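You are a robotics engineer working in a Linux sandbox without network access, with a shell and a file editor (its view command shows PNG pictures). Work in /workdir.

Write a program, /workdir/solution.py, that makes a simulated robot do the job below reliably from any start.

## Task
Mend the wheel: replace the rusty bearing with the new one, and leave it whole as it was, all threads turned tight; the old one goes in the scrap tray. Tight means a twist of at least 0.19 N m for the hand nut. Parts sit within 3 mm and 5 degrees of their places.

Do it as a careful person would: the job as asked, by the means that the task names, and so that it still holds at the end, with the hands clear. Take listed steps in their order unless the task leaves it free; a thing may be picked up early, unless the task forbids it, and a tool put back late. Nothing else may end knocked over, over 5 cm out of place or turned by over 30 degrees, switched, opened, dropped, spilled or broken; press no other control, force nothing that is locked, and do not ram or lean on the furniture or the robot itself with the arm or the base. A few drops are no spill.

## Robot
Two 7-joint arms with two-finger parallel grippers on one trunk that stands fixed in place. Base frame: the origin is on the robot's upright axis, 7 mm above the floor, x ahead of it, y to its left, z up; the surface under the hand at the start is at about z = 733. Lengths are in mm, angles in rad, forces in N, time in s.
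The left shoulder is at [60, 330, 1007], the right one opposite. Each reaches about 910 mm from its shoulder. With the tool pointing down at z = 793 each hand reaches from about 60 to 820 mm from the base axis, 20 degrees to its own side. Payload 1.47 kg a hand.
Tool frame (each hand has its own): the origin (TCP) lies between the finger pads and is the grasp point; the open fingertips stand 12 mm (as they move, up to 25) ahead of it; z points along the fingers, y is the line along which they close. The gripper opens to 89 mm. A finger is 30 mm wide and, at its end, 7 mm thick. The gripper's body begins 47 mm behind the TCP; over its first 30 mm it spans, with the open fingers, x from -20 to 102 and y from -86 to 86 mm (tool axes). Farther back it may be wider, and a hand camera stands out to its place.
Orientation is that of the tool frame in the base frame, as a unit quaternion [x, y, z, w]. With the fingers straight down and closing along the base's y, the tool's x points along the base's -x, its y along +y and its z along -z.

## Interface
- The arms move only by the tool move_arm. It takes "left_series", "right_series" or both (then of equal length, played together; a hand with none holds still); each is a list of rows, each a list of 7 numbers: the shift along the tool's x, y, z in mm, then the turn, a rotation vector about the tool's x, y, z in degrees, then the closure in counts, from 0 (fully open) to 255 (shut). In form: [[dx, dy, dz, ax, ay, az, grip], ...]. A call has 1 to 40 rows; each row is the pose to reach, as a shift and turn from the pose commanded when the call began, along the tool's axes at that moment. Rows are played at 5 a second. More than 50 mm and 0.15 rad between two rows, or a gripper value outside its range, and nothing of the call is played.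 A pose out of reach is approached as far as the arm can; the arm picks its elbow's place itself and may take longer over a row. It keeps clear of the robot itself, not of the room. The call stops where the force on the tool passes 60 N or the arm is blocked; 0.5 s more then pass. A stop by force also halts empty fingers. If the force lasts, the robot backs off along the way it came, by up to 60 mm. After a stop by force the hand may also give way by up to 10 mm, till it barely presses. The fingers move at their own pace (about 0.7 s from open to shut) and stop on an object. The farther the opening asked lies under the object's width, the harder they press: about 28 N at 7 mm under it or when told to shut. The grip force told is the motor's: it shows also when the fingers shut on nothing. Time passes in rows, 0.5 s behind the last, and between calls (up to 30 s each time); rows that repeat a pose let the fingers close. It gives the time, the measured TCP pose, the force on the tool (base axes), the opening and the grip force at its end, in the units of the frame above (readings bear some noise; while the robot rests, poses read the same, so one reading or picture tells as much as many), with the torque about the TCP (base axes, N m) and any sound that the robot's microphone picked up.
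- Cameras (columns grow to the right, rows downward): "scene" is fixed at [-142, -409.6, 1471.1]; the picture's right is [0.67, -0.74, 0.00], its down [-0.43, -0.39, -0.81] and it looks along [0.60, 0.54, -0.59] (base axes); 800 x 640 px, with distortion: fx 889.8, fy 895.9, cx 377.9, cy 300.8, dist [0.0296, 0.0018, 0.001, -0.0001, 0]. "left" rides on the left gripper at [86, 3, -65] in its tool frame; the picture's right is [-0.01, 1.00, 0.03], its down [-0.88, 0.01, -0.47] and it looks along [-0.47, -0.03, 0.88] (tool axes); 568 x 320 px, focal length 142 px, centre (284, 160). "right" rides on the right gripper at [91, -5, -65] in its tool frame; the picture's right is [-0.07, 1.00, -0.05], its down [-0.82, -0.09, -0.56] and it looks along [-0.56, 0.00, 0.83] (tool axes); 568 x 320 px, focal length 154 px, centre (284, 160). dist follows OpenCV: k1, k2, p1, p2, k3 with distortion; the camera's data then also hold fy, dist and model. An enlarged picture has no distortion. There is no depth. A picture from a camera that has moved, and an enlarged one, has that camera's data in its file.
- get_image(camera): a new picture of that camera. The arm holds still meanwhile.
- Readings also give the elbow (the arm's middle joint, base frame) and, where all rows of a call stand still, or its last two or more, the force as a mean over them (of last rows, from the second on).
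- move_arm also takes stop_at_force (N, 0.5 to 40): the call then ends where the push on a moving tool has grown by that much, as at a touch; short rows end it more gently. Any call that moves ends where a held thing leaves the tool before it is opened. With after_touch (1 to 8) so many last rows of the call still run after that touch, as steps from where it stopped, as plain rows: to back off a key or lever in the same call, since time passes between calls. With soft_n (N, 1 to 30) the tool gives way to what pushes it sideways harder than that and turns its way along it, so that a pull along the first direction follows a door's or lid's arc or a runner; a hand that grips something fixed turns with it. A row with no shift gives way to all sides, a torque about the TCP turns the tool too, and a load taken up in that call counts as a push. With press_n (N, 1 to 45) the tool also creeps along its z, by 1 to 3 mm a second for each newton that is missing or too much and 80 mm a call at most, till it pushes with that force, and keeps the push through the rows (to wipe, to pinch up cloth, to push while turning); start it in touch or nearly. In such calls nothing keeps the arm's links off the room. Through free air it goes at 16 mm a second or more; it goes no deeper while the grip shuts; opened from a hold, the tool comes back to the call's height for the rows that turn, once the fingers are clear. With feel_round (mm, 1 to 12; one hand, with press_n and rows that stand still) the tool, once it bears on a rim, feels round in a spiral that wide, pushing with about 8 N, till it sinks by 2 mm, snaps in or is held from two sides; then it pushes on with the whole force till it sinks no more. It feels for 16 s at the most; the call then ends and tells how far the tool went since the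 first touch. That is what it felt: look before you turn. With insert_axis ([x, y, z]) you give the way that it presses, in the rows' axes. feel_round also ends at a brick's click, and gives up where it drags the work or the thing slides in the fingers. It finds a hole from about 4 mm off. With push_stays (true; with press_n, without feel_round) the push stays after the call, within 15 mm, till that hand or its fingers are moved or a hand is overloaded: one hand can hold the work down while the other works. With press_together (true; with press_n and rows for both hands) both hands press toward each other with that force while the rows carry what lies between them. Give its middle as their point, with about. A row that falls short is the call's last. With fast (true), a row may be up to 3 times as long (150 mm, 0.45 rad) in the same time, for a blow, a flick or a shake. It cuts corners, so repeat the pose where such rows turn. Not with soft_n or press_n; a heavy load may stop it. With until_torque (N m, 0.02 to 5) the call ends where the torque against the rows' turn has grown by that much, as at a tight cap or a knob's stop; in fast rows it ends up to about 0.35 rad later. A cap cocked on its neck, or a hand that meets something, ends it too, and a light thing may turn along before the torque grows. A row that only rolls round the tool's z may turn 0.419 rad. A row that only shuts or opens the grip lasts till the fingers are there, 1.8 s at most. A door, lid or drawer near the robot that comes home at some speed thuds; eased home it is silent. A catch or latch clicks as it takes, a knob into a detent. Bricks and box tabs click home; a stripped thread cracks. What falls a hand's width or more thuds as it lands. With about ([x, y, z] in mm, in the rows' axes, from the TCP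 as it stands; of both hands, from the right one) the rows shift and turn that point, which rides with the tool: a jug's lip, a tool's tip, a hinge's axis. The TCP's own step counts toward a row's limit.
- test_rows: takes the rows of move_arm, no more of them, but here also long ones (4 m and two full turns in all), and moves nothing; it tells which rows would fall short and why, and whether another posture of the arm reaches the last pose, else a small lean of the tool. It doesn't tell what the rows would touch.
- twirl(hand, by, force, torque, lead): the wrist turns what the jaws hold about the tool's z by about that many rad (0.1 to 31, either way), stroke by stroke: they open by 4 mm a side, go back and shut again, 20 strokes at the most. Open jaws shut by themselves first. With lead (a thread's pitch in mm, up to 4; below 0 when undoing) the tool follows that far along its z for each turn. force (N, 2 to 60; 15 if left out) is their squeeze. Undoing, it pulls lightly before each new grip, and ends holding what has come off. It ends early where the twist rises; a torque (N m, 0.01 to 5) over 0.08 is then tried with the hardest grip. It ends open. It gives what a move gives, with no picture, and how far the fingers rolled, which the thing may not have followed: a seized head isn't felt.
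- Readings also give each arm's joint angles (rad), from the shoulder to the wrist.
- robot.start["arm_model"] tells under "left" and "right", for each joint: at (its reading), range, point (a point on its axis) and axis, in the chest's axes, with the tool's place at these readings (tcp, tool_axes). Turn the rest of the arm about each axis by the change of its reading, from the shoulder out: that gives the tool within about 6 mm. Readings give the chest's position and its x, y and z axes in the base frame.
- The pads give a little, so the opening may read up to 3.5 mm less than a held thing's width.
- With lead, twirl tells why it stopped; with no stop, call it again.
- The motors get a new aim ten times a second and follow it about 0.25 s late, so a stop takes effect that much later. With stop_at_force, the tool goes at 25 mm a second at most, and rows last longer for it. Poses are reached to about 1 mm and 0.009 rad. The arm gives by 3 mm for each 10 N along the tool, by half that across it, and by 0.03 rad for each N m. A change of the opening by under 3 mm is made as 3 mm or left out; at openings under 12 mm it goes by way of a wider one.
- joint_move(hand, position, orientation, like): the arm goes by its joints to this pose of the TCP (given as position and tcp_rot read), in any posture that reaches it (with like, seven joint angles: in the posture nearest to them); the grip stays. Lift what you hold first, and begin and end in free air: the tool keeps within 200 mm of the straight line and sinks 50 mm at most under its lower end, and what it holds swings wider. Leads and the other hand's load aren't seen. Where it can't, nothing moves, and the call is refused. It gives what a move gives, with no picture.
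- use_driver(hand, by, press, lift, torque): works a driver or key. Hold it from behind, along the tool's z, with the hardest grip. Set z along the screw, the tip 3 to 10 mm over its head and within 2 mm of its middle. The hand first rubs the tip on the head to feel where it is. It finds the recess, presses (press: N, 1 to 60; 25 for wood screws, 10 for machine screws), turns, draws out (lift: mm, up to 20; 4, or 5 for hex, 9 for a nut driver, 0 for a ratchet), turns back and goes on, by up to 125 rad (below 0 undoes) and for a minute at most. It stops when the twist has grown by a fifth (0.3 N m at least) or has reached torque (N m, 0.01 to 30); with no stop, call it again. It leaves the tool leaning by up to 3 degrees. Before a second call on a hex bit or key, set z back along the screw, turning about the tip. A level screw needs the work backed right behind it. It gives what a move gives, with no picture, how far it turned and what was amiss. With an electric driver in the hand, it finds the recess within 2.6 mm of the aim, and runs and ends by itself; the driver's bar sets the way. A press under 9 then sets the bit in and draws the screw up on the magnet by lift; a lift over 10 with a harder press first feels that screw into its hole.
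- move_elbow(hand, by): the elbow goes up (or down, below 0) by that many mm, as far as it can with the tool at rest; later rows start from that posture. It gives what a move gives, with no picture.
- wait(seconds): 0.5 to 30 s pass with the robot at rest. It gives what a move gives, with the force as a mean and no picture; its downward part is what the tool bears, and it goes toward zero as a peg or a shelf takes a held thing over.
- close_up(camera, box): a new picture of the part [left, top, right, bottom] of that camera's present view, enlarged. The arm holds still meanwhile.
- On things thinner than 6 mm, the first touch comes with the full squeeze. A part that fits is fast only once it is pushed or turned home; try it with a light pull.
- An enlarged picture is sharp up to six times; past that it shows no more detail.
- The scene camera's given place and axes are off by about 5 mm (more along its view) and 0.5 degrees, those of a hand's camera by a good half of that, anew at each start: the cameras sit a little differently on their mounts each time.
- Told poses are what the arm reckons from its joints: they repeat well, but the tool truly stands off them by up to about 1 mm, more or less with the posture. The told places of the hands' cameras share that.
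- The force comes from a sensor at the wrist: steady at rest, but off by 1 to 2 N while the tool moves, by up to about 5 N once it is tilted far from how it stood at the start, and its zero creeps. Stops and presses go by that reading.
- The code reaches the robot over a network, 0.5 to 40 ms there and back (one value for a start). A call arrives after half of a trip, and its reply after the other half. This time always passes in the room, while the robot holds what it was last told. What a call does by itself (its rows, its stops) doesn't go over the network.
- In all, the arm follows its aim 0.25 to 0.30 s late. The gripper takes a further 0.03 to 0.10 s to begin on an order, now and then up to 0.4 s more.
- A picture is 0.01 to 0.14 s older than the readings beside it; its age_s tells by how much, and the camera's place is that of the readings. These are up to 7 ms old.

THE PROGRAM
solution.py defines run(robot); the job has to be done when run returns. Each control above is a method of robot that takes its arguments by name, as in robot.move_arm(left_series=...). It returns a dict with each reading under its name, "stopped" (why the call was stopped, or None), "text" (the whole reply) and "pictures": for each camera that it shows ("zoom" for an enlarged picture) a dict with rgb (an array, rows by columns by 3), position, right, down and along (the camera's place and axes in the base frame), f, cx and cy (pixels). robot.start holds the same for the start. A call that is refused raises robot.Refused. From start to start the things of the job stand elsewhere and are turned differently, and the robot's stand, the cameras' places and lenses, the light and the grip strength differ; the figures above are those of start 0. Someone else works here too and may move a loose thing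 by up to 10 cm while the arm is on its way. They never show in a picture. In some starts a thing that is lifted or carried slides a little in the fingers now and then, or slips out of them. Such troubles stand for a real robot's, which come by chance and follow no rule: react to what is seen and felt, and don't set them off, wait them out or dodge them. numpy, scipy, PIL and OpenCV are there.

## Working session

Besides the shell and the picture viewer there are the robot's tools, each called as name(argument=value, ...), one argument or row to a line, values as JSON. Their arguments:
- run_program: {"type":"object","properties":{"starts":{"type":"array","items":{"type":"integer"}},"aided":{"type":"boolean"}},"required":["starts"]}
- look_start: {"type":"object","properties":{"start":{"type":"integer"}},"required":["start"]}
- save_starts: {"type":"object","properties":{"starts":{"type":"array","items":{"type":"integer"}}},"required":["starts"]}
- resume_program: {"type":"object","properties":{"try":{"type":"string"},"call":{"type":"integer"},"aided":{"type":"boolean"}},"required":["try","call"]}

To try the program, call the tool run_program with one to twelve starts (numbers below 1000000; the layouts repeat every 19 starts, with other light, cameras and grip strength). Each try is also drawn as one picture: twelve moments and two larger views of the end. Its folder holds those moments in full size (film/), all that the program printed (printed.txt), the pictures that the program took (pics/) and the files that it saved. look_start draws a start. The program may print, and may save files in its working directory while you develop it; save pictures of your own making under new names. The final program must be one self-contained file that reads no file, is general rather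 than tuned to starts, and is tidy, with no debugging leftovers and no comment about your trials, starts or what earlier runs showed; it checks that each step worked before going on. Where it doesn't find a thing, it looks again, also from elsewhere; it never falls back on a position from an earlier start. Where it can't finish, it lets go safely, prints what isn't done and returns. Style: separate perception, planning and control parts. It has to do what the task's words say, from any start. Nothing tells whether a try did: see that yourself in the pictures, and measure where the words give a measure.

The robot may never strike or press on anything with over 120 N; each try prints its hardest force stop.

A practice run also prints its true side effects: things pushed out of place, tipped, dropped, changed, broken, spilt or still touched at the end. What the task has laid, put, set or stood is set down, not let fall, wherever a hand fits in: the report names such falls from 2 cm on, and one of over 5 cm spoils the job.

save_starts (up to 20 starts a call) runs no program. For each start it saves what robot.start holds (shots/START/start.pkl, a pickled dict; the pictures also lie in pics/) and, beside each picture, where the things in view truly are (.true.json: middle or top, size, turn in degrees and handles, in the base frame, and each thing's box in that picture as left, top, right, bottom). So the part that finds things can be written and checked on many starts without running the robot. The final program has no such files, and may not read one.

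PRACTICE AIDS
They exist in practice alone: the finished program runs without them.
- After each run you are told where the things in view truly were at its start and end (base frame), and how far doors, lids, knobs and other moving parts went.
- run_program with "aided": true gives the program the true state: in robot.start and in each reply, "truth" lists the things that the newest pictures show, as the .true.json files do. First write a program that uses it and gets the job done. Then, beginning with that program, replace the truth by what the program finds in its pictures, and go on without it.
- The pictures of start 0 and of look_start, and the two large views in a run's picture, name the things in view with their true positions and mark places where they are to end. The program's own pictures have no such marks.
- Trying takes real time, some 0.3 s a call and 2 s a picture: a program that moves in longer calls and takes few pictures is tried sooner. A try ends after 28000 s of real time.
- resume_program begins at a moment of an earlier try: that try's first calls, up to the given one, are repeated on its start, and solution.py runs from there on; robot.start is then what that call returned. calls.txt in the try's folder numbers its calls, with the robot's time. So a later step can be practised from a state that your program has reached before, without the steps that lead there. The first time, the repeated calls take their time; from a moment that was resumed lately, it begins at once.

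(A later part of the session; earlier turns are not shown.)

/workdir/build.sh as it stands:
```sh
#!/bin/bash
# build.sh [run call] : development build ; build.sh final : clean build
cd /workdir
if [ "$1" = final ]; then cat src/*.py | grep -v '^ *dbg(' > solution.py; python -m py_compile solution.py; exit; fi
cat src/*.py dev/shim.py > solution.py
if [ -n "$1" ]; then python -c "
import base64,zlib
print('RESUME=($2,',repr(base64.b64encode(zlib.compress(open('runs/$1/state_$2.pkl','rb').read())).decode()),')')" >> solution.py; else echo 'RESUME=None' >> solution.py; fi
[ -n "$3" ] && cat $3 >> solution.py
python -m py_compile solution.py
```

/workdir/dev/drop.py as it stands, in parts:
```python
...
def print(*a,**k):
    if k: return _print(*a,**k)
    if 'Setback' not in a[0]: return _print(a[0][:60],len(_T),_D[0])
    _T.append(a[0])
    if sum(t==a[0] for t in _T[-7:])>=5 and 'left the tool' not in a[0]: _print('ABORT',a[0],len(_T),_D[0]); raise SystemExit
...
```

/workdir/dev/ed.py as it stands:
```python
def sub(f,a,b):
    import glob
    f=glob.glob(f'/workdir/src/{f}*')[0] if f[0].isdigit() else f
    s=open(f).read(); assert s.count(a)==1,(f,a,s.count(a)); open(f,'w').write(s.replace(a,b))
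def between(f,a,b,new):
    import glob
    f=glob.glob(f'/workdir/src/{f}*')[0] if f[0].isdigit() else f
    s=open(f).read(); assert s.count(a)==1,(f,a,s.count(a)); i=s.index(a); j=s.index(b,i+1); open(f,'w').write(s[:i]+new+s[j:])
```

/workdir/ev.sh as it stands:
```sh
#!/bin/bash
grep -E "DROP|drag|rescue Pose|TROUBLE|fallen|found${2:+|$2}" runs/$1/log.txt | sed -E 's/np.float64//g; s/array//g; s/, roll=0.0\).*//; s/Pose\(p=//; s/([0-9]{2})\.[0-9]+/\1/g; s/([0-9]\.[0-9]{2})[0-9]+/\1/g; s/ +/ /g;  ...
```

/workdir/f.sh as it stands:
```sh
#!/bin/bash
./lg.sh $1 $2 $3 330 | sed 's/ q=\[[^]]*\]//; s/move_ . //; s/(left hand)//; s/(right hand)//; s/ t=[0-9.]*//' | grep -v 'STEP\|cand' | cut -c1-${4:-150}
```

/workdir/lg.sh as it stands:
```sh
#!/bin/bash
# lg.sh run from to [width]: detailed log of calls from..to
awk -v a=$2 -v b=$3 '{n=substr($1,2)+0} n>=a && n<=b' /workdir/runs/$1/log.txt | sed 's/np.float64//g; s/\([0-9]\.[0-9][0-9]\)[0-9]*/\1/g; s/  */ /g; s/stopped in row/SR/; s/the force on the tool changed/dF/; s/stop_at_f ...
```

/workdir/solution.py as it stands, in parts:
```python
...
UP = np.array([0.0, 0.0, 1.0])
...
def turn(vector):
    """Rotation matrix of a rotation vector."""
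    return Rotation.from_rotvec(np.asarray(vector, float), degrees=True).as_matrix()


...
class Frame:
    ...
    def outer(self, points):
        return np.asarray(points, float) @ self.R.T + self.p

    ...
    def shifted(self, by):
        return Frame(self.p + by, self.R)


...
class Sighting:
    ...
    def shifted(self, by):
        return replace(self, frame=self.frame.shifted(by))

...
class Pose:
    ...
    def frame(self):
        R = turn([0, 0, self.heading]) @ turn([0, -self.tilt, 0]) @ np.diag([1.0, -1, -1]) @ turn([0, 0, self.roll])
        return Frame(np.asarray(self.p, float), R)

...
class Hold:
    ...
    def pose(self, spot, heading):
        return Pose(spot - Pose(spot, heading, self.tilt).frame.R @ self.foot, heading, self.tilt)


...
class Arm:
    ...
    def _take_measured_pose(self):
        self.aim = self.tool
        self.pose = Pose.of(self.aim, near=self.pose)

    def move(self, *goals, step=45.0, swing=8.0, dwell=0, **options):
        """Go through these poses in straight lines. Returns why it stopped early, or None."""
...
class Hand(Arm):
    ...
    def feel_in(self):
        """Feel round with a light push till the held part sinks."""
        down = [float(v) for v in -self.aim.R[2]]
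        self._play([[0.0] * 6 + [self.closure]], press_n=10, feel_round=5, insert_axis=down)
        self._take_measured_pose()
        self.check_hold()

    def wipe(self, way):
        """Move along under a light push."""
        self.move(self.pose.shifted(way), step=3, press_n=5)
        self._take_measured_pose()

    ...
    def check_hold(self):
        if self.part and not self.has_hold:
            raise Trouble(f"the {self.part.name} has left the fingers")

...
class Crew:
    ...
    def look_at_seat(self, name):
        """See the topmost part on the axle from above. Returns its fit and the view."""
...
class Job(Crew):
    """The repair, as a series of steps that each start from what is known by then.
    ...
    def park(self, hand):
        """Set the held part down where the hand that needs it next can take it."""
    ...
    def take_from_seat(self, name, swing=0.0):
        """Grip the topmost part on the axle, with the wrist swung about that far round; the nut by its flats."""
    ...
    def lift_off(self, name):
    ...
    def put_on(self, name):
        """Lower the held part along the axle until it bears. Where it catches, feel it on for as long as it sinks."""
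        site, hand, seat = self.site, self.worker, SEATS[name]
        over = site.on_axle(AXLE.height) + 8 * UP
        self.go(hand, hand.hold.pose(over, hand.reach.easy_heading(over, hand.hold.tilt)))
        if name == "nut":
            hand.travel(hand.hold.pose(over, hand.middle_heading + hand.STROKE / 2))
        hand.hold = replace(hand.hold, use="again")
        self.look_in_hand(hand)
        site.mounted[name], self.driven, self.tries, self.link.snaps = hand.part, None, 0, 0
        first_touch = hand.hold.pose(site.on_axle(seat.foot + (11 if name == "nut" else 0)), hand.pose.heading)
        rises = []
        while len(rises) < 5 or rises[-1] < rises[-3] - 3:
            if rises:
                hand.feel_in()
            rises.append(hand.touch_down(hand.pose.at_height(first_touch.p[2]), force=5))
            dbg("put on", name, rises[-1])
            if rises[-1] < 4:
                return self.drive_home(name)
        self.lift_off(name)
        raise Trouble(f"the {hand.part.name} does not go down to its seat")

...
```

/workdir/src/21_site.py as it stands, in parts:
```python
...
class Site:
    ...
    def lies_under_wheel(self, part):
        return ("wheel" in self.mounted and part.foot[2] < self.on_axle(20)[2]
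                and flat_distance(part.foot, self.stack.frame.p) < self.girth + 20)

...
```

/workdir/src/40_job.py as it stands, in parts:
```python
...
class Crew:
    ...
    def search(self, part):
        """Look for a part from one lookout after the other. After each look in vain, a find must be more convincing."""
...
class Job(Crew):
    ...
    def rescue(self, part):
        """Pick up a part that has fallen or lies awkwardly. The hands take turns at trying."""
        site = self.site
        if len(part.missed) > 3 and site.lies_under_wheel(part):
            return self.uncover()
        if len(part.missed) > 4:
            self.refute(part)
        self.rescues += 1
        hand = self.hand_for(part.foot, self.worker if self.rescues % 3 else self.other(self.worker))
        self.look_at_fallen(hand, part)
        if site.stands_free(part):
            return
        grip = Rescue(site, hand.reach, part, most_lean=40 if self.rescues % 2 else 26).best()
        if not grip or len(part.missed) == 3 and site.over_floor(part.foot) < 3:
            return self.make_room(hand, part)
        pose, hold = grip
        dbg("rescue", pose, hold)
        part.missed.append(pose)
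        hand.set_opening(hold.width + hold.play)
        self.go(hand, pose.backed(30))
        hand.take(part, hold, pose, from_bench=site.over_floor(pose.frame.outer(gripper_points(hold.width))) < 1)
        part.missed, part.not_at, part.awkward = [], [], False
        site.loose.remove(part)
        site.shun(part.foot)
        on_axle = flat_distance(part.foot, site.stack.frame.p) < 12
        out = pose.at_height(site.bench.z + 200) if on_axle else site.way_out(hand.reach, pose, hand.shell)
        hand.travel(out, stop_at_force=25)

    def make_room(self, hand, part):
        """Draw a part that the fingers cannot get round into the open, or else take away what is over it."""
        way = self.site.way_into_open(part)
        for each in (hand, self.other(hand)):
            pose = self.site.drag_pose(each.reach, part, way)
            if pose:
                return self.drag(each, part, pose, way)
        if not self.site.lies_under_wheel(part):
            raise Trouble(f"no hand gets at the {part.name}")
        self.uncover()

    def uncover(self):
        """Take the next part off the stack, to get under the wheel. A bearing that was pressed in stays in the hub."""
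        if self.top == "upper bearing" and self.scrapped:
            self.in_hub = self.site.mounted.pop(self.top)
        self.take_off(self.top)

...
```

```bash
cd /workdir && ./ev.sh 045_start174 "seat wheel|seat upper|set down wheel|held wheel|put on wheel|standing wheel" | sed -n 6,46p
```

```text
#221 set down wheel [ 494 -126 732 ] -46
#263 TROUBLE the new bearing is not where it seemed to be 
#271 found new bearing [349 6.12 742] [0. 0. 1.] 0.86
#312 standing wheel [ 493 -126. 757] [-0.35 0.69 -0. ] 0.99 0.86 warmth -0.03
#320 held wheel 0.86 0.87 [0.36 0.02 0.11] 1.0
#322 put on wheel -0.08
#333 seat wheel [ 0. 0. -0.85] lean 0.9 0.86 warmth -0.02
#363 seat upper bearing [0. 0. 2.14] lean 0.0 0.83 warmth -0.06
#380 seat upper bearing [ 0. 0. -0.06] lean 0.0 0.91 warmth -0.06
#400 DROP under washer 230
#406 found washer [568 -24 734] [0. 0. 1.] 0.87
#416 fallen washer [568 -25 734 ] [-0. 0. 1.] 0.79 3
#419 seat wheel [ 0. 0. -0.5] lean 0.5 0.81 warmth -0.03
#425 set down wheel [444 -86 732 ] -47
#437 fallen washer [568 -24 733] [-0.01 0.01 1. ] 0.81 3
#437 rescue ([556, -26, 755]), heading=-172, tilt=0
#440 TROUBLE a finger met something beside the washer 
#453 fallen washer [568 -25 733 ] [-0.03 -0.02 1. ] 0.83 3
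#453 drag [-19 -19 0. ] [562 -30 762] 100
#468 fallen washer [549 -44 733] [-0. 0.02 1. ] 0.87 3
#468 rescue ([549, -44, 755]), heading=-8.36, tilt=0
#471 TROUBLE a finger met something beside the washer 
#483 fallen washer [530 -57 748] [-0.7 0.71 -0.06] 0.2 3
#483 TROUBLE the washer is not where it seemed to be 
#497 found washer [576 -81 734] [0. 0. 1.] 0.74
#513 found wheel [ 567 -103 757] [0. 0. 1.] 0.58
#517 standing wheel [557 -87 757] [-9.41 16 0. ] 0.99 0.47 warmth -0.05
#527 fallen wheel [566 -94 766] [0.01 0.01 1. ] 0.76 3
#527 rescue ([566, -94, 793]), heading=42, tilt=0
#533 set down wheel [444 -86 732 ] 33
#540 standing wheel [434 -75 757] [-9.99 11 -0. ] 1.0 0.52 warmth -0.03
#549 fallen wheel [443 -87 765] [-0. 0. 1.] 0.75 3
#549 rescue ([443, -87, 792]), heading=-188, tilt=0
#556 set down wheel [614 303 732 ] -2.99
#562 standing wheel [600 303 757] [-13 0.37 -0. ] 1.0 0.53 warmth -0.05
#570 held wheel 0.13 0.46 [ 7.33 0.06 -8.39] 8.6
#570 TROUBLE the wheel has slid in the fingers 
#572 set down wheel [614 303 732 ] -2.75
#579 standing wheel [616 303 757] [ 2.65 0.02 -0. ] 1.0 0.53 warmth -0.04
#585 TROUBLE the wheel has left the fingers 
#781 found wheel [635 58 841] [0.74 0.28 0.61] 0.31
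```

View /workdir/runs/045_start174/film.png

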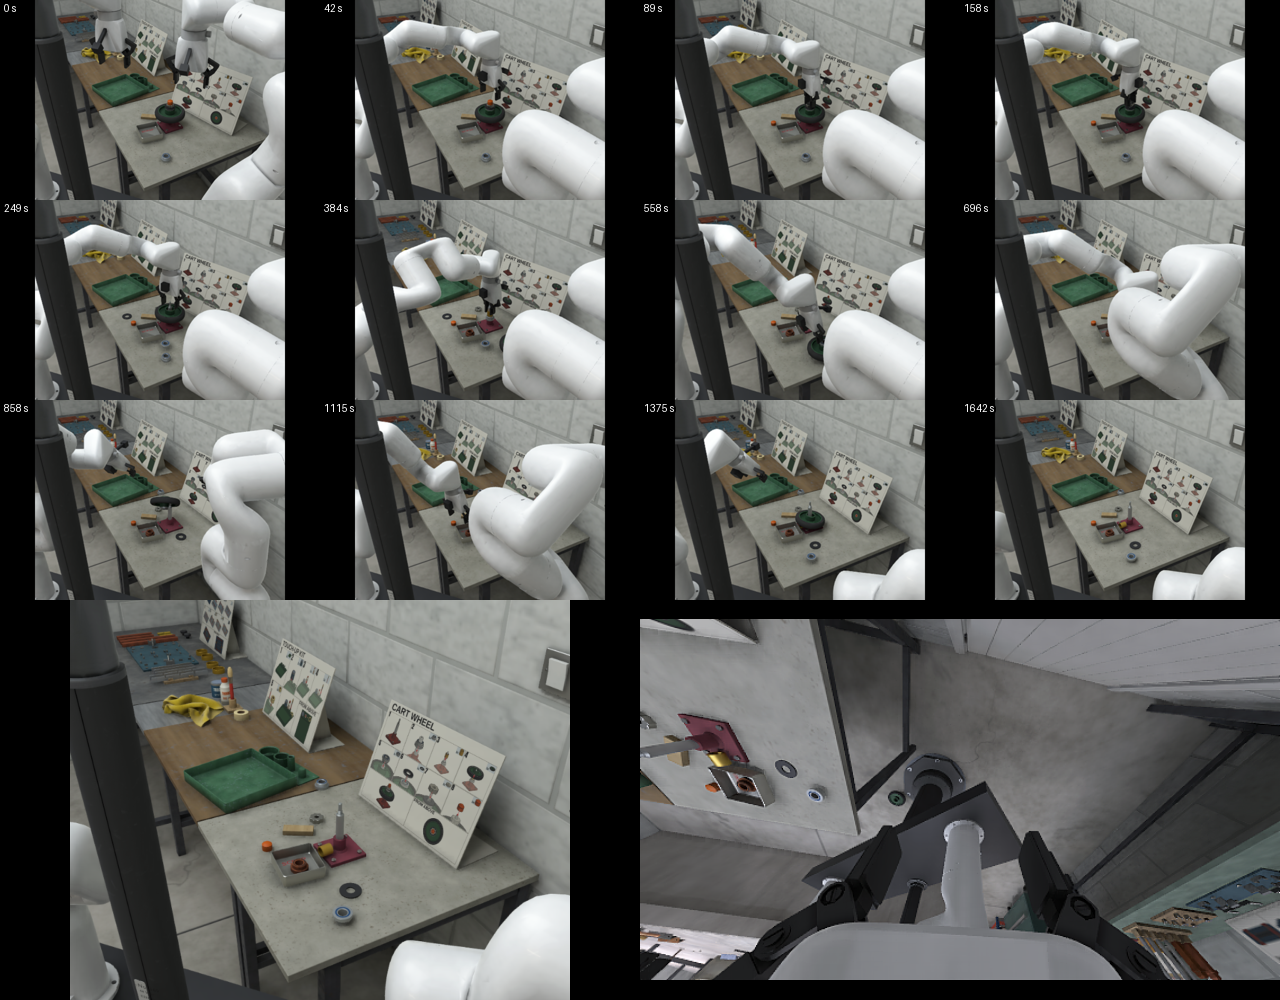

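```bash
cd /workdir && python - <<'EOF'
exec(open('/workdir/dev/ed.py').read())
sub('40','''        if len(part.missed) > 3 and site.lies_under_wheel(part):''','''        if len(part.missed) > 3 and self.may_uncover(part):''')
sub('40','''        if not self.site.lies_under_wheel(part):
''','''        if not self.may_uncover(part):
''')
sub('40','''    def uncover(self):''','''    def may_uncover(self, part):
        """Whether to take the wheel from over a part. Once pressed on, it would pull the lower bearing along."""
        return self.site.lies_under_wheel(part) and self.wanted["lower bearing"] is not self.new

    def uncover(self):''')
import glob,re
n=0
for f in sorted(glob.glob('/workdir/runs/*/log.txt')):
    m=re.search(r'seat spacer \[([^]]*)\](?: lean \S+)? (\S+)',open(f).read())
    if m:
        n+=1
        if float(m[2])<0.6 or abs(float(m[1].split()[2]))>2: print(f,m[0])
print(n,'first removals of the wheel')
EOF
./build.sh
```

```text
/workdir/runs/034_start136/log.txt seat spacer [ -0.79  -1.48 -11.79] lean 9.5 0.15
58 first removals of the wheel
```

run_program(
  starts=[212,213,214,215,216,217,218,219,224,228,231,235],
)

```text
start 212: the program ran to its end; ended at 638 s after 496 calls; force stops 0; side effects: none; picture: runs/046_start212/film.png
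truly, at the start (base frame, mm): bearing middle [390.0, -25.0, 742.0], turned 157.0 degrees; tyred wheel middle [613.0, 33.0, 809.0], turned -133.0 degrees; bearing middle [613.0, 33.0, 833.0], turned -133.0 degrees; thrust washer middle [613.0, 33.0, 844.0], turned -133.0 degrees; hand nut middle [613.0, 33.0, 854.0], turned 49.0 degrees; axle cap middle [613.0, 33.0, 870.0], turned -133.0 degrees; scrap tray top [516.0, 100.0, 736.0], turned -51.0 degrees; light switch rocker middle [736.0, -373.0, 1185.0], turned to 7.0 degrees (shut -7.0, open 7.0); leaflet middle [784.0, -116.0, 868.0], turned -117.0 degrees; scrap tray middle [516.0, 100.0, 748.0], turned -51.0 degrees
truly, at the end (base frame, mm): tyred wheel middle [613.0, 33.0, 809.0], turned -133.0 degrees; bearing middle [614.0, 33.0, 833.0], turned -133.0 degrees; thrust washer middle [614.0, 32.0, 844.0], turned -133.0 degrees; hand nut middle [613.0, 33.0, 853.0], turned 55.0 degrees; axle cap middle [613.0, 33.0, 870.0], turned -133.0 degrees; rusty bearing middle [516.0, 98.0, 746.0], turned -121.0 degrees; scrap tray top [516.0, 100.0, 736.0], turned -51.0 degrees; door middle [288.0, -913.0, 991.0], turned to 0.0 degrees (shut 0.0, open 100.0)
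truly, parts that move: light switch rocker turns from -7 (shut) to 7 (open) degrees: 7 at the start, 7 to 7 on the way, 7 at the end; door turns from 0 (shut) to 100 (open) degrees: 0 at the start, 0 to 0 on the way, 0 at the end
The wheel is mended.

start 213: the program ran to its end; ended at 605 s after 492 calls; force stops 0; side effects: none; picture: runs/046_start213/film.png
truly, at the start (base frame, mm): bearing middle [658.0, -30.0, 756.0], turned 81.0 degrees; tyred wheel middle [542.0, 52.0, 825.0], turned -92.0 degrees; bearing middle [542.0, 52.0, 849.0], turned -92.0 degrees; thrust washer middle [542.0, 52.0, 861.0], turned -92.0 degrees; hand nut middle [542.0, 52.0, 870.0], turned -92.0 degrees; axle cap middle [542.0, 52.0, 887.0], turned -92.0 degrees; scrap tray top [408.0, 23.0, 750.0], turned 142.0 degrees; scrap tray middle [408.0, 23.0, 761.0], turned 142.0 degrees; wood block middle [445.0, 209.0, 754.0], turned -132.0 degrees
truly, at the end (base frame, mm): tyred wheel middle [543.0, 51.0, 825.0], turned -92.0 degrees; bearing middle [542.0, 52.0, 849.0], turned -92.0 degrees; thrust washer middle [542.0, 53.0, 861.0], turned -123.0 degrees; hand nut middle [542.0, 52.0, 870.0], turned -48.0 degrees; axle cap middle [542.0, 52.0, 887.0], turned -108.0 degrees; rusty bearing middle [408.0, 23.0, 760.0], turned -124.0 degrees; scrap tray top [408.0, 23.0, 750.0], turned 142.0 degrees; touch-up caddy middle [494.0, 545.0, 769.0], turned -120.0 degrees; wood block middle [445.0, 209.0, 754.0], turned -132.0 degrees
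! fingers shut to 0 mm, not 51
! cap is not where it seemed to be
The wheel is mended.

start 214: the program ran to its end; ended at 745 s after 635 calls; force stops 0; side effects: none; picture: runs/046_start214/film.png
truly, at the start (base frame, mm): tyred wheel middle [564.0, 67.0, 819.0], turned -95.0 degrees; bearing middle [413.0, -165.0, 750.0], turned 129.0 degrees; thrust washer middle [564.0, 67.0, 856.0], turned -95.0 degrees; hand nut middle [564.0, 67.0, 865.0], turned -95.0 degrees; axle cap middle [564.0, 67.0, 882.0], turned -95.0 degrees; rusty bearing middle [564.0, 67.0, 844.0], turned -95.0 degrees; scrap tray top [409.0, 1.0, 744.0], turned 48.0 degrees; wood block middle [491.0, 156.0, 748.0], turned -96.0 degrees; scrap tray middle [409.0, 1.0, 754.0], turned 48.0 degrees
truly, at the end (base frame, mm): 
! left  8 (left hand): the held thing left the tool; the command
! left  4 (left hand): the held thing left the tool; the command
! fingers shut to 0 mm, not 51
! washer is not where it seemed to be
! left  4 (left hand): the held thing left the tool; the command
The wheel is mended.

start 215: the program ran to its end; ended at 645 s after 491 calls; force stops 0; side effects: none; picture: runs/046_start215/film.png
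truly, at the start (base frame, mm): bearing middle [512.0, 58.0, 752.0], turned 39.0 degrees; tyred wheel middle [690.0, 72.0, 820.0], turned -89.0 degrees; bearing middle [690.0, 72.0, 844.0], turned -89.0 degrees; thrust washer middle [690.0, 72.0, 856.0], turned -89.0 degrees; hand nut middle [690.0, 72.0, 865.0], turned 47.0 degrees; axle cap middle [690.0, 72.0, 881.0], turned -89.0 degrees; scrap tray top [720.0, -71.0, 746.0], turned -26.0 degrees; wood block middle [612.0, 163.0, 750.0], turned -144.0 degrees
truly, at the end (base frame, mm): tyred wheel middle [690.0, 72.0, 820.0], turned -98.0 degrees; bearing middle [690.0, 72.0, 844.0], turned -90.0 degrees; thrust washer middle [691.0, 72.0, 856.0], turned -89.0 degrees; hand nut middle [690.0, 72.0, 864.0], turned 42.0 degrees; axle cap middle [690.0, 72.0, 881.0], turned -89.0 degrees; rusty bearing middle [715.0, -68.0, 756.0], turned -69.0 degrees; scrap tray top [720.0, -72.0, 746.0], turned -26.0 degrees
! left  4 (left hand): the held thing left the tool; the command
The wheel is mended.

start 216: the program ran to its end; ended at 710 s after 493 calls; force stops 0; side effects: none; picture: runs/046_start216/film.png
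truly, at the start (base frame, mm): bearing middle [362.0, -114.0, 747.0], turned -168.0 degrees; tyred wheel middle [483.0, 36.0, 812.0], turned -92.0 degrees; bearing middle [483.0, 36.0, 835.0], turned -92.0 degrees; thrust washer middle [483.0, 36.0, 846.0], turned -92.0 degrees; hand nut middle [483.0, 36.0, 855.0], turned -92.0 degrees; axle cap middle [483.0, 36.0, 871.0], turned -92.0 degrees; scrap tray top [483.0, -96.0, 742.0], turned 13.0 degrees; scrap tray middle [483.0, -96.0, 754.0], turned 13.0 degrees; wood block middle [385.0, 209.0, 745.0], turned -74.0 degrees; leaflet middle [701.0, 15.0, 882.0], turned -89.0 degrees
truly, at the end (base frame, mm): tyred wheel middle [483.0, 36.0, 812.0], turned -91.0 degrees; bearing middle [483.0, 35.0, 835.0], turned -91.0 degrees; thrust washer middle [484.0, 35.0, 846.0], turned -91.0 degrees; hand nut middle [483.0, 36.0, 855.0], turned -94.0 degrees; axle cap middle [483.0, 36.0, 871.0], turned -95.0 degrees; rusty bearing middle [480.0, -100.0, 751.0], turned -113.0 degrees; scrap tray top [483.0, -97.0, 742.0], turned 13.0 degrees; touch-up caddy middle [402.0, 495.0, 763.0], turned -94.0 degrees; wood block middle [385.0, 209.0, 745.0], turned -74.0 degrees
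! new bearing does not go down to its seat
! left  1 (left hand): the held thing left the tool; the command
The wheel is mended.

start 217: the program ran to its end; ended at 483 s after 396 calls; force stops 0; side effects: none; picture: runs/046_start217/film.png
truly, at the start (base frame, mm): tyred wheel middle [501.0, 9.0, 813.0], turned -86.0 degrees; bearing middle [298.0, -112.0, 746.0], turned -54.0 degrees; thrust washer middle [501.0, 9.0, 848.0], turned -86.0 degrees; hand nut middle [501.0, 9.0, 857.0], turned -86.0 degrees; axle cap middle [501.0, 9.0, 873.0], turned -86.0 degrees; rusty bearing middle [501.0, 9.0, 837.0], turned -86.0 degrees; scrap tray top [496.0, -147.0, 740.0], turned -37.0 degrees; scrap tray middle [496.0, -147.0, 751.0], turned -37.0 degrees; wood block middle [428.0, 100.0, 744.0], turned -105.0 degrees; leaflet middle [762.0, 56.0, 885.0], turned -89.0 degrees
truly, at the end (base frame, mm): tyred wheel middle [501.0, 9.0, 813.0], turned -86.0 degrees; bearing middle [501.0, 9.0, 837.0], turned 150.0 degrees; thrust washer middle [501.0, 9.0, 848.0], turned -85.0 degrees; hand nut middle [501.0, 9.0, 857.0], turned -150.0 degrees; axle cap middle [501.0, 9.0, 873.0], turned -99.0 degrees; rusty bearing middle [498.0, -147.0, 750.0], turned -85.0 degrees; scrap tray top [496.0, -147.0, 740.0], turned -37.0 degrees; touch-up caddy middle [389.0, 473.0, 760.0], turned -87.0 degrees
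The wheel is mended.

start 218: the program ran to its end; ended at 648 s after 494 calls; force stops 0; side effects: none; picture: runs/046_start218/film.png
truly, at the start (base frame, mm): bearing middle [438.0, -41.0, 752.0], turned 160.0 degrees; tyred wheel middle [525.0, 94.0, 821.0], turned -87.0 degrees; bearing middle [525.0, 94.0, 846.0], turned -87.0 degrees; thrust washer middle [525.0, 94.0, 858.0], turned -87.0 degrees; hand nut middle [525.0, 94.0, 867.0], turned -87.0 degrees; axle cap middle [525.0, 94.0, 884.0], turned -87.0 degrees; scrap tray top [559.0, -20.0, 746.0], turned -177.0 degrees; wood block middle [367.0, 216.0, 750.0], turned -132.0 degrees; scrap tray middle [559.0, -20.0, 757.0], turned -177.0 degrees
truly, at the end (base frame, mm): tyred wheel middle [525.0, 94.0, 821.0], turned -87.0 degrees; thrust washer middle [525.0, 93.0, 858.0], turned -87.0 degrees; hand nut middle [525.0, 94.0, 867.0], turned 1.0 degrees; axle cap middle [525.0, 94.0, 884.0], turned -88.0 degrees; rusty bearing middle [560.0, -18.0, 756.0], turned -105.0 degrees; scrap tray top [559.0, -20.0, 746.0], turned -177.0 degrees; touch-up caddy middle [457.0, 552.0, 768.0], turned -81.0 degrees; wood block middle [367.0, 216.0, 750.0], turned -132.0 degrees
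The wheel is mended.

start 219: the program ran to its end; ended at 654 s after 498 calls; force stops 0; side effects: none; picture: runs/046_start219/film.png
truly, at the start (base frame, mm): bearing middle [499.0, -149.0, 751.0], turned -61.0 degrees; tyred wheel middle [558.0, -26.0, 819.0], turned -90.0 degrees; bearing middle [558.0, -26.0, 843.0], turned -90.0 degrees; thrust washer middle [558.0, -26.0, 854.0], turned -90.0 degrees; hand nut middle [558.0, -26.0, 863.0], turned -90.0 degrees; axle cap middle [558.0, -26.0, 880.0], turned -90.0 degrees; scrap tray top [378.0, -201.0, 745.0], turned 172.0 degrees; scrap tray middle [378.0, -201.0, 757.0], turned 172.0 degrees; wood block middle [410.0, 59.0, 748.0], turned -49.0 degrees; leaflet middle [760.0, 40.0, 877.0], turned -96.0 degrees
truly, at the end (base frame, mm): tyred wheel middle [558.0, -26.0, 819.0], turned -90.0 degrees; bearing middle [558.0, -26.0, 843.0], turned -89.0 degrees; thrust washer middle [558.0, -25.0, 854.0], turned -97.0 degrees; hand nut middle [558.0, -26.0, 863.0], turned 21.0 degrees; axle cap middle [558.0, -26.0, 880.0], turned -89.0 degrees; rusty bearing middle [377.0, -201.0, 755.0], turned -89.0 degrees; scrap tray top [378.0, -201.0, 745.0], turned 172.0 degrees; touch-up caddy middle [527.0, 477.0, 766.0], turned -64.0 degrees; scrap tray middle [378.0, -201.0, 757.0], turned 172.0 degrees
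! right  1 (right hand): the held thing left the tool; the comma
The wheel is mended.

start 224: the program ran to its end; ended at 666 s after 496 calls; force stops 0; side effects: none; picture: runs/046_start224/film.png
truly, at the start (base frame, mm): bearing middle [336.0, -132.0, 747.0], turned 32.0 degrees; tyred wheel middle [533.0, -31.0, 813.0], turned -94.0 degrees; bearing middle [533.0, -31.0, 837.0], turned -94.0 degrees; thrust washer middle [533.0, -31.0, 849.0], turned -94.0 degrees; hand nut middle [533.0, -31.0, 857.0], turned -94.0 degrees; axle cap middle [533.0, -31.0, 874.0], turned -94.0 degrees; scrap tray top [519.0, -178.0, 741.0], turned 59.0 degrees; wood block middle [449.0, 114.0, 745.0], turned -78.0 degrees; scrap tray middle [519.0, -178.0, 752.0], turned 59.0 degrees; leaflet middle [741.0, -47.0, 877.0], turned -93.0 degrees
truly, at the end (base frame, mm): bearing middle [533.0, -31.0, 790.0], turned 21.0 degrees; tyred wheel middle [532.0, -31.0, 813.0], turned -137.0 degrees; bearing middle [533.0, -31.0, 838.0], turned -142.0 degrees; thrust washer middle [533.0, -31.0, 849.0], turned -142.0 degrees; hand nut middle [533.0, -31.0, 857.0], turned -7.0 degrees; axle cap middle [533.0, -31.0, 874.0], turned -90.0 degrees; rusty bearing middle [519.0, -174.0, 751.0], turned -95.0 degrees; scrap tray top [520.0, -178.0, 741.0], turned 59.0 degrees; touch-up caddy middle [553.0, 409.0, 761.0], turned -92.0 degrees
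The wheel is mended.

start 228: the program ran to its end; ended at 735 s after 521 calls; force stops 0; side effects: none; picture: runs/046_start228/film.png
truly, at the start (base frame, mm): bearing middle [311.0, -7.0, 743.0], turned 160.0 degrees; tyred wheel middle [492.0, 56.0, 812.0], turned -91.0 degrees; bearing middle [492.0, 56.0, 836.0], turned -91.0 degrees; thrust washer middle [492.0, 56.0, 848.0], turned -91.0 degrees; hand nut middle [492.0, 56.0, 857.0], turned -91.0 degrees; axle cap middle [492.0, 56.0, 874.0], turned -91.0 degrees; scrap tray top [447.0, -78.0, 737.0], turned -22.0 degrees; scrap tray middle [447.0, -78.0, 749.0], turned -22.0 degrees; wood block middle [397.0, 133.0, 741.0], turned -122.0 degrees
truly, at the end (base frame, mm): tyred wheel middle [492.0, 56.0, 812.0], turned -82.0 degrees; bearing middle [492.0, 55.0, 836.0], turned -91.0 degrees; thrust washer middle [493.0, 55.0, 848.0], turned -91.0 degrees; hand nut middle [492.0, 56.0, 857.0], turned 140.0 degrees; axle cap middle [492.0, 56.0, 874.0], turned -94.0 degrees; rusty bearing middle [452.0, -85.0, 747.0], turned -125.0 degrees; scrap tray top [447.0, -78.0, 737.0], turned -22.0 degrees; touch-up caddy middle [431.0, 512.0, 759.0], turned -91.0 degrees
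The wheel is mended.

start 231: the program ran to its end; ended at 698 s after 526 calls; force stops 0; side effects: none; picture: runs/046_start231/film.png
truly, at the start (base frame, mm): bearing middle [390.0, -25.0, 742.0], turned 157.0 degrees; tyred wheel middle [613.0, 33.0, 809.0], turned -133.0 degrees; bearing middle [613.0, 33.0, 833.0], turned -133.0 degrees; thrust washer middle [613.0, 33.0, 844.0], turned -133.0 degrees; hand nut middle [613.0, 33.0, 854.0], turned 49.0 degrees; axle cap middle [613.0, 33.0, 870.0], turned -133.0 degrees; scrap tray top [516.0, 100.0, 736.0], turned -51.0 degrees; scrap tray middle [516.0, 100.0, 748.0], turned -51.0 degrees; wood block middle [642.0, 154.0, 739.0], turned -169.0 degrees; light switch rocker middle [736.0, -373.0, 1185.0], turned to 7.0 degrees (shut -7.0, open 7.0)
truly, at the end (base frame, mm): tyred wheel middle [613.0, 32.0, 809.0], turned 96.0 degrees; bearing middle [614.0, 32.0, 834.0], turned 109.0 degrees; thrust washer middle [612.0, 32.0, 845.0], turned 109.0 degrees; hand nut middle [613.0, 33.0, 853.0], turned 63.0 degrees; axle cap middle [613.0, 33.0, 870.0], turned 161.0 degrees; rusty bearing middle [515.0, 99.0, 746.0], turned -162.0 degrees; scrap tray top [516.0, 100.0, 736.0], turned -51.0 degrees; door middle [288.0, -913.0, 991.0], turned to 0.0 degrees (shut 0.0, open 100.0)
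truly, parts that move: light switch rocker turns from -7 (shut) to 7 (open) degrees: 7 at the start, 7 to 7 on the way, 7 at the end; door turns from 0 (shut) to 100 (open) degrees: 0 at the start, 0 to 0 on the way, 0 at the end
! left  6 (left hand): the held thing left the tool; the command
! cap is not where it seemed to be
The wheel is mended.

start 235: the program ran to its end; ended at 707 s after 540 calls; force stops 0; side effects: none; picture: runs/046_start235/film.png
truly, at the start (base frame, mm): bearing middle [362.0, -114.0, 747.0], turned -168.0 degrees; tyred wheel middle [483.0, 36.0, 812.0], turned -92.0 degrees; bearing middle [483.0, 36.0, 835.0], turned -92.0 degrees; thrust washer middle [483.0, 36.0, 846.0], turned -92.0 degrees; hand nut middle [483.0, 36.0, 855.0], turned -92.0 degrees; axle cap middle [483.0, 36.0, 871.0], turned -92.0 degrees; scrap tray top [483.0, -96.0, 742.0], turned 13.0 degrees; wood block middle [385.0, 209.0, 745.0], turned -74.0 degrees; leaflet middle [701.0, 15.0, 882.0], turned -89.0 degrees; scrap tray middle [483.0, -96.0, 754.0], turned 13.0 degrees; touch-up caddy middle [402.0, 495.0, 763.0], turned -94.0 degrees
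truly, at the end (base frame, mm): tyred wheel middle [483.0, 35.0, 812.0], turned -92.0 degrees; bearing middle [483.0, 35.0, 835.0], turned -95.0 degrees; thrust washer middle [484.0, 35.0, 846.0], turned -91.0 degrees; hand nut middle [483.0, 36.0, 855.0], turned -47.0 degrees; axle cap middle [483.0, 36.0, 871.0], turned -92.0 degrees; rusty bearing middle [489.0, -98.0, 751.0], turned -121.0 degrees; scrap tray top [483.0, -96.0, 742.0], turned 13.0 degrees; touch-up caddy middle [402.0, 495.0, 763.0], turned -94.0 degrees; wood block middle [385.0, 209.0, 745.0], turned -74.0 degrees
! fingers shut to 0 mm, not 26
! spacer is not where it seemed to be
The wheel is mended.
```

```bash
cd /workdir && for d in runs/046*; do echo -n "${d#runs/046_start}: "; grep -h "put on lower\|tight" $d/log.txt | awk '{printf "%s%.2f ", ($2=="tight"?"T":""), $NF}'; echo; done; n=$(grep -m1 "put on lower" runs/046_start216/log.txt | cut -d' ' -f1 | tr -d '#'); ./f.sh 046_start216 $((n-10)) $((n+28)) 118
```

```text
212: 0.34 T0.50 
213: -0.00 T0.51 
214: T0.46 
215: 59.91 51.11 -0.19 T0.57 
216: 58.29 52.99 51.49 48.69 48.19 46.79 5.58 3.18 T0.45 
217: T0.34 
218: -0.11 T0.50 
219: -0.17 T0.37 
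224: 63.46 60.06 52.96 -0.84 T0.34 
228: -0.39 T0.45 
231: -0.11 T0.35 
235: 61.87 0.17 T0.46 
#237 standing new bearing [ 360.93 -114.26 747.67] [ 0.01 -2.27 0. ] 0.99 0.95 warmth 0.07
#238 p=[ 363.7 -112.6 792.5] h=-145.9 tl=39.9 F=[0.3,0.7,-0.8] Mz=0.02 o=54.9 
#239 p=[ 364.2 -112.2 768.3] h=-145.9 tl=39.9 F=[0.5,0.7,-0.5] Mz=0.02 o=54.9 {'saf': 3.0} 
#240 p=[ 364.1 -112.2 764.9] h=-145.9 tl=39.9 F=[0.4,1.0,0.1] Mz=0.01 o=54.9 {'saf': 3.0} ['SR 5 : dF']
#241 p=[ 364.2 -112.2 767. ] h=-145.9 tl=40.0 F=[0.5,0.3,-0.5] Mz=0.0 o=54.9 
#242 p=[ 364.2 -112.1 766.9] h=-146.0 tl=40.1 F=[0.4,0.3,-0.4] Mz=-0.01 o=40.5 
#243 p=[ 364.2 -112.3 796.9] h=-146.0 tl=39.9 F=[0.0,0.7,-1.5] Mz=0.04 o=40.5 
#244 p=[483.3 39.7 909. ] h=-94.8 tl=40.1 F=[-1.4,0.2,-0.7] Mz=0.13 o=40.5 
#246 held new bearing 0.88 0.88 [-0.5 0.29 0.35] 0.5
#247 p=[483.1 38.4 866.9] h=-95.0 tl=40.1 F=[-0.1,-0.2,-3.9] Mz=0.15 o=40.5 {'saf': 5} ['SR 2 : dF']
#247 put on lower bearing 58.28
#248 p=[483.2 38.8 861.9] h=-95.6 tl=40.2 F=[-1.7,0.3,-0.3] Mz=0.15 o=40.5 {'press_n': 10,'feel_round': 5,'insert_axis
#249 p=[483.3 38.6 861.6] h=-95.7 tl=40.4 F=[-0.6,-0.4,-1.1] Mz=0.09 o=40.5 {'saf': 5} ['SR 1 : dF']
#249 put on lower bearing 52.98
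#250 p=[482. 38.9 860.3] h=-95.4 tl=40.6 F=[-0.8,0.2,0.7] Mz=0.08 o=39.9 {'press_n': 10,'feel_round': 5,'insert_axis':
#251 p=[482.2 38.8 860.1] h=-95.2 tl=40.6 F=[0.2,-0.6,-0.5] Mz=0.08 o=39.9 {'saf': 5} ['SR 1 : dF']
#251 put on lower bearing 51.48
#252 p=[482.2 38.3 857.3] h=-95.3 tl=40.3 F=[-1.2,0.0,0.5] Mz=0.08 o=39.6 {'press_n': 10,'feel_round': 5,'insert_axis'
#253 p=[482.2 38.4 857.3] h=-95.3 tl=40.3 F=[-1.0,-0.3,0.2] Mz=0.06 o=39.6 {'saf': 5} ['SR 1 : dF']
#253 put on lower bearing 48.68
#254 p=[481.9 38.9 856.9] h=-95.1 tl=40.8 F=[-1.4,-0.5,0.1] Mz=0.16 o=39.6 {'press_n': 10,'feel_round': 5,'insert_axis
#255 p=[482. 38.9 856.8] h=-95.1 tl=40.8 F=[-1.0,-0.3,-0.2] Mz=0.12 o=39.6 {'saf': 5} ['SR 1 : dF']
#255 put on lower bearing 48.18
#256 p=[481.5 39.2 855.6] h=-95.6 tl=41.0 F=[-1.2,0.0,0.5] Mz=0.2 o=39.6 {'press_n': 10,'feel_round': 5,'insert_axis':
#257 p=[481.7 39.1 855.4] h=-95.6 tl=41.1 F=[-0.4,-0.7,-0.4] Mz=0.16 o=39.6 {'saf': 5} ['SR 1 : dF']
#257 put on lower bearing 46.78
#258 p=[481.9 38.9 858.1] h=-95.5 tl=40.7 F=[-3.8,1.9,4.7] Mz=0.14 o=39.6 {'saf': 6} ['SR 2 : dF']
#259 p=[481.6 38.9 860.9] h=-81.8 tl=40.3 F=[1.5,-1.8,-1.4] Mz=0.19 o=39.6 
#260 p=[480.7 39. 907.8] h=-81.5 tl=40.0 F=[-2.0,-0.1,-0.5] Mz=0.17 o=39.6 {'saf': 6} 
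#260 TROUBLE the new bearing does not go down to its seat 
#261 wait l p=[480.5 38.8 907.4] h=-81.5 tl=40.0 F=[-1.9,-0.1,-0.4] Mz=0.17 o=39.6 {'seconds': 1.5} 
#262 p=[480.8 39.2 937.9] h=-81.5 tl=40.0 F=[-2.0,0.1,-0.5] Mz=0.18 o=39.6 {'saf': 15} 
#263 p=[ 355.5 -112.9 804.7] h=-146.5 tl=40.2 F=[0.1,0.4,-1.2] Mz=0.03 o=39.6 
#263 set down new bearing [ 352.59 -114.49 738.4 ] -146.65
#264 p=[ 356. -111.3 769.4] h=-146.5 tl=40.2 F=[0.0,0.4,-1.0] Mz=0.03 o=39.6 {'saf': 3} 
#265 p=[ 356.6 -111.8 766.5] h=-146.4 tl=40.1 F=[0.4,0.2,-0.5] Mz=0.01 o=39.6 {'saf': 3} ['SR 4 : dF']
#266 p=[ 356.6 -111.8 766.5] h=-146.4 tl=40.1 F=[0.1,0.2,-0.5] Mz=0.01 o=54.9 
#267 p=[ 355.2 -111.8 816.7] h=-146.8 tl=39.9 F=[0.0,0.3,-0.8] Mz=0.01 o=54.9 
#268 p=[ 356.2 -112.6 820. ] h=-146.8 tl=39.9 F=[0.2,0.2,-0.7] Mz=0.01 o=70.8 
#270 standing new bearing [ 352.52 -113.98 747.67] [-0.07 0.51 -0. ] 0.99 0.94 warmth 0.07
#271 p=[ 355.5 -111.6 792.1] h=-146.9 tl=40.1 F=[0.4,0.7,-0.5] Mz=0.03 o=54.9 
#272 p=[ 355.2 -111.6 768.9] h=-146.9 tl=40.0 F=[0.4,0.2,-0.7] Mz=0.0 o=54.9 {'saf': 3.0} 
#273 p=[ 355.3 -111.6 764.8] h=-147.0 tl=40.0 F=[0.1,0.3,-0.5] Mz=0.03 o=54.9 {'saf': 3.0} ['SR 6 : dF']
#274 p=[ 355.9 -112.3 767. ] h=-146.5 tl=40.0 F=[0.3,0.5,-1.0] Mz=0.03 o=54.9 
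#275 p=[ 356.2 -112.4 767.2] h=-146.5 tl=40.1 F=[-0.4,0.7,-1.2] Mz=0.07 o=39.6 
```

```bash
cd /workdir && python - <<'EOF'
exec(open('/workdir/dev/ed.py').read())
sub('31','''    def wipe(self, way):''','''    def twist_in(self, heading):
        """Twist the held part about its own axis to this heading, under a light push."""
        self.move(self.hold.pose(self.pose.frame.outer(self.hold.foot) - 3 * UP, heading), swing=4)
        self._take_measured_pose()
        self.check_hold()

    def wipe(self, way):''')
sub('40','''        while len(rises) < 5 or rises[-1] < rises[-3] - 3:
            if rises:
                hand.feel_in()
''','''        while len(rises) < 6 or rises[-1] < rises[-3] - 3:
            if len(rises) % 3 == 1:
                hand.feel_in()
            elif rises:
                hand.twist_in(first_touch.heading + 14 * (-1) ** len(rises))
''')
sub('40','''Where it catches, feel it on for as long as it sinks.''','''Where it catches, work it on for as long as it sinks.''')
EOF
cat > dev/insert.py <<'EOF'
# ---- dev: repeated insertions of the lower bearing, aimed a little off ----
_mf=Job.make_fast; _K=[0]; _rng=np.random.default_rng(); _lh=Job.look_in_hand
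def _mf2(self,name):
    if name!='lower bearing': return _mf(self,name)
    _K[0]+=1
    if _K[0]>=7: raise SystemExit
    self.look_at_seat(name); self.take_from_seat(name); self.lift_off(name); self.park(self.worker)
def _lh2(self,hand):
    _lh(self,hand)
    if _K[0]: hand.move(hand.pose.shifted(0.8*turn(_rng.uniform(0,360)*UP)[:,0]))
Job.make_fast=_mf2; Job.look_in_hand=_lh2
EOF
./build.sh; cat dev/insert.py >> solution.py; python -m py_compile solution.py
```

```text
(no output)
```

run_program(
  starts=[216,224,205,215],
)

```text
start 216: the program ran to its end; ended at 657 s after 451 calls; force stops 0; side effects: none; picture: runs/047_start216/film.png
truly, at the start (base frame, mm): bearing middle [362.0, -114.0, 747.0], turned -168.0 degrees; tyred wheel middle [483.0, 36.0, 812.0], turned -92.0 degrees; bearing middle [483.0, 36.0, 835.0], turned -92.0 degrees; thrust washer middle [483.0, 36.0, 846.0], turned -92.0 degrees; hand nut middle [483.0, 36.0, 855.0], turned -92.0 degrees; axle cap middle [483.0, 36.0, 871.0], turned -92.0 degrees; scrap tray top [483.0, -96.0, 742.0], turned 13.0 degrees; scrap tray middle [483.0, -96.0, 754.0], turned 13.0 degrees; wood block middle [385.0, 209.0, 745.0], turned -74.0 degrees; leaflet middle [701.0, 15.0, 882.0], turned -89.0 degrees
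truly, at the end (base frame, mm): bearing middle [483.0, 36.0, 789.0], turned -107.0 degrees; brass spacer middle [433.0, 146.0, 752.0], turned -88.0 degrees; tyred wheel middle [544.0, 216.0, 762.0], turned -110.0 degrees; bearing middle [303.0, 66.0, 747.0], turned -104.0 degrees; thrust washer middle [314.0, -34.0, 740.0], turned -111.0 degrees; hand nut middle [373.0, 97.0, 744.0], turned 71.0 degrees; axle cap middle [363.0, 26.0, 747.0], turned 148.0 degrees; rusty bearing middle [479.0, -94.0, 751.0], turned -119.0 degrees; scrap tray top [483.0, -97.0, 742.0], turned 13.0 degrees; scrap tray middle [483.0, -97.0, 754.0], turned 13.0 degrees; leaflet middle [701.0, 15.0, 882.0], turned -89.0 degrees; wood block middle [385.0, 209.0, 745.0], turned -74.0 degrees
! spacer has left the fingers
!re is nothing to bear on

start 224: the program ran to its end; ended at 677 s after 449 calls; force stops 0; side effects: none; picture: runs/047_start224/film.png
truly, at the start (base frame, mm): bearing middle [336.0, -132.0, 747.0], turned 32.0 degrees; tyred wheel middle [533.0, -31.0, 813.0], turned -94.0 degrees; bearing middle [533.0, -31.0, 837.0], turned -94.0 degrees; thrust washer middle [533.0, -31.0, 849.0], turned -94.0 degrees; hand nut middle [533.0, -31.0, 857.0], turned -94.0 degrees; axle cap middle [533.0, -31.0, 874.0], turned -94.0 degrees; scrap tray top [519.0, -178.0, 741.0], turned 59.0 degrees; wood block middle [449.0, 114.0, 745.0], turned -78.0 degrees; scrap tray middle [519.0, -178.0, 752.0], turned 59.0 degrees; leaflet middle [741.0, -47.0, 877.0], turned -93.0 degrees
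truly, at the end (base frame, mm):

start 205: the program ran to its end; ended at 638 s after 450 calls; force stops 0; side effects: none; picture: runs/047_start205/film.png
truly, at the start (base frame, mm): bearing middle [336.0, -132.0, 747.0], turned 32.0 degrees; tyred wheel middle [533.0, -31.0, 813.0], turned -94.0 degrees; bearing middle [533.0, -31.0, 837.0], turned -94.0 degrees; thrust washer middle [533.0, -31.0, 849.0], turned -94.0 degrees; hand nut middle [533.0, -31.0, 857.0], turned -94.0 degrees; axle cap middle [533.0, -31.0, 874.0], turned -94.0 degrees; scrap tray top [519.0, -178.0, 741.0], turned 59.0 degrees; scrap tray middle [519.0, -178.0, 752.0], turned 59.0 degrees; wood block middle [449.0, 114.0, 745.0], turned -78.0 degrees
truly, at the end (base frame, mm):

start 215: the program ran to its end; ended at 654 s after 453 calls; force stops 0; side effects: none; picture: runs/047_start215/film.png
truly, at the start (base frame, mm): bearing middle [512.0, 58.0, 752.0], turned 39.0 degrees; tyred wheel middle [690.0, 72.0, 820.0], turned -89.0 degrees; bearing middle [690.0, 72.0, 844.0], turned -89.0 degrees; thrust washer middle [690.0, 72.0, 856.0], turned -89.0 degrees; hand nut middle [690.0, 72.0, 865.0], turned 47.0 degrees; axle cap middle [690.0, 72.0, 881.0], turned -89.0 degrees; scrap tray top [720.0, -71.0, 746.0], turned -26.0 degrees; wood block middle [612.0, 163.0, 750.0], turned -144.0 degrees
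truly, at the end (base frame, mm): 
! spacer has left the fingers
```

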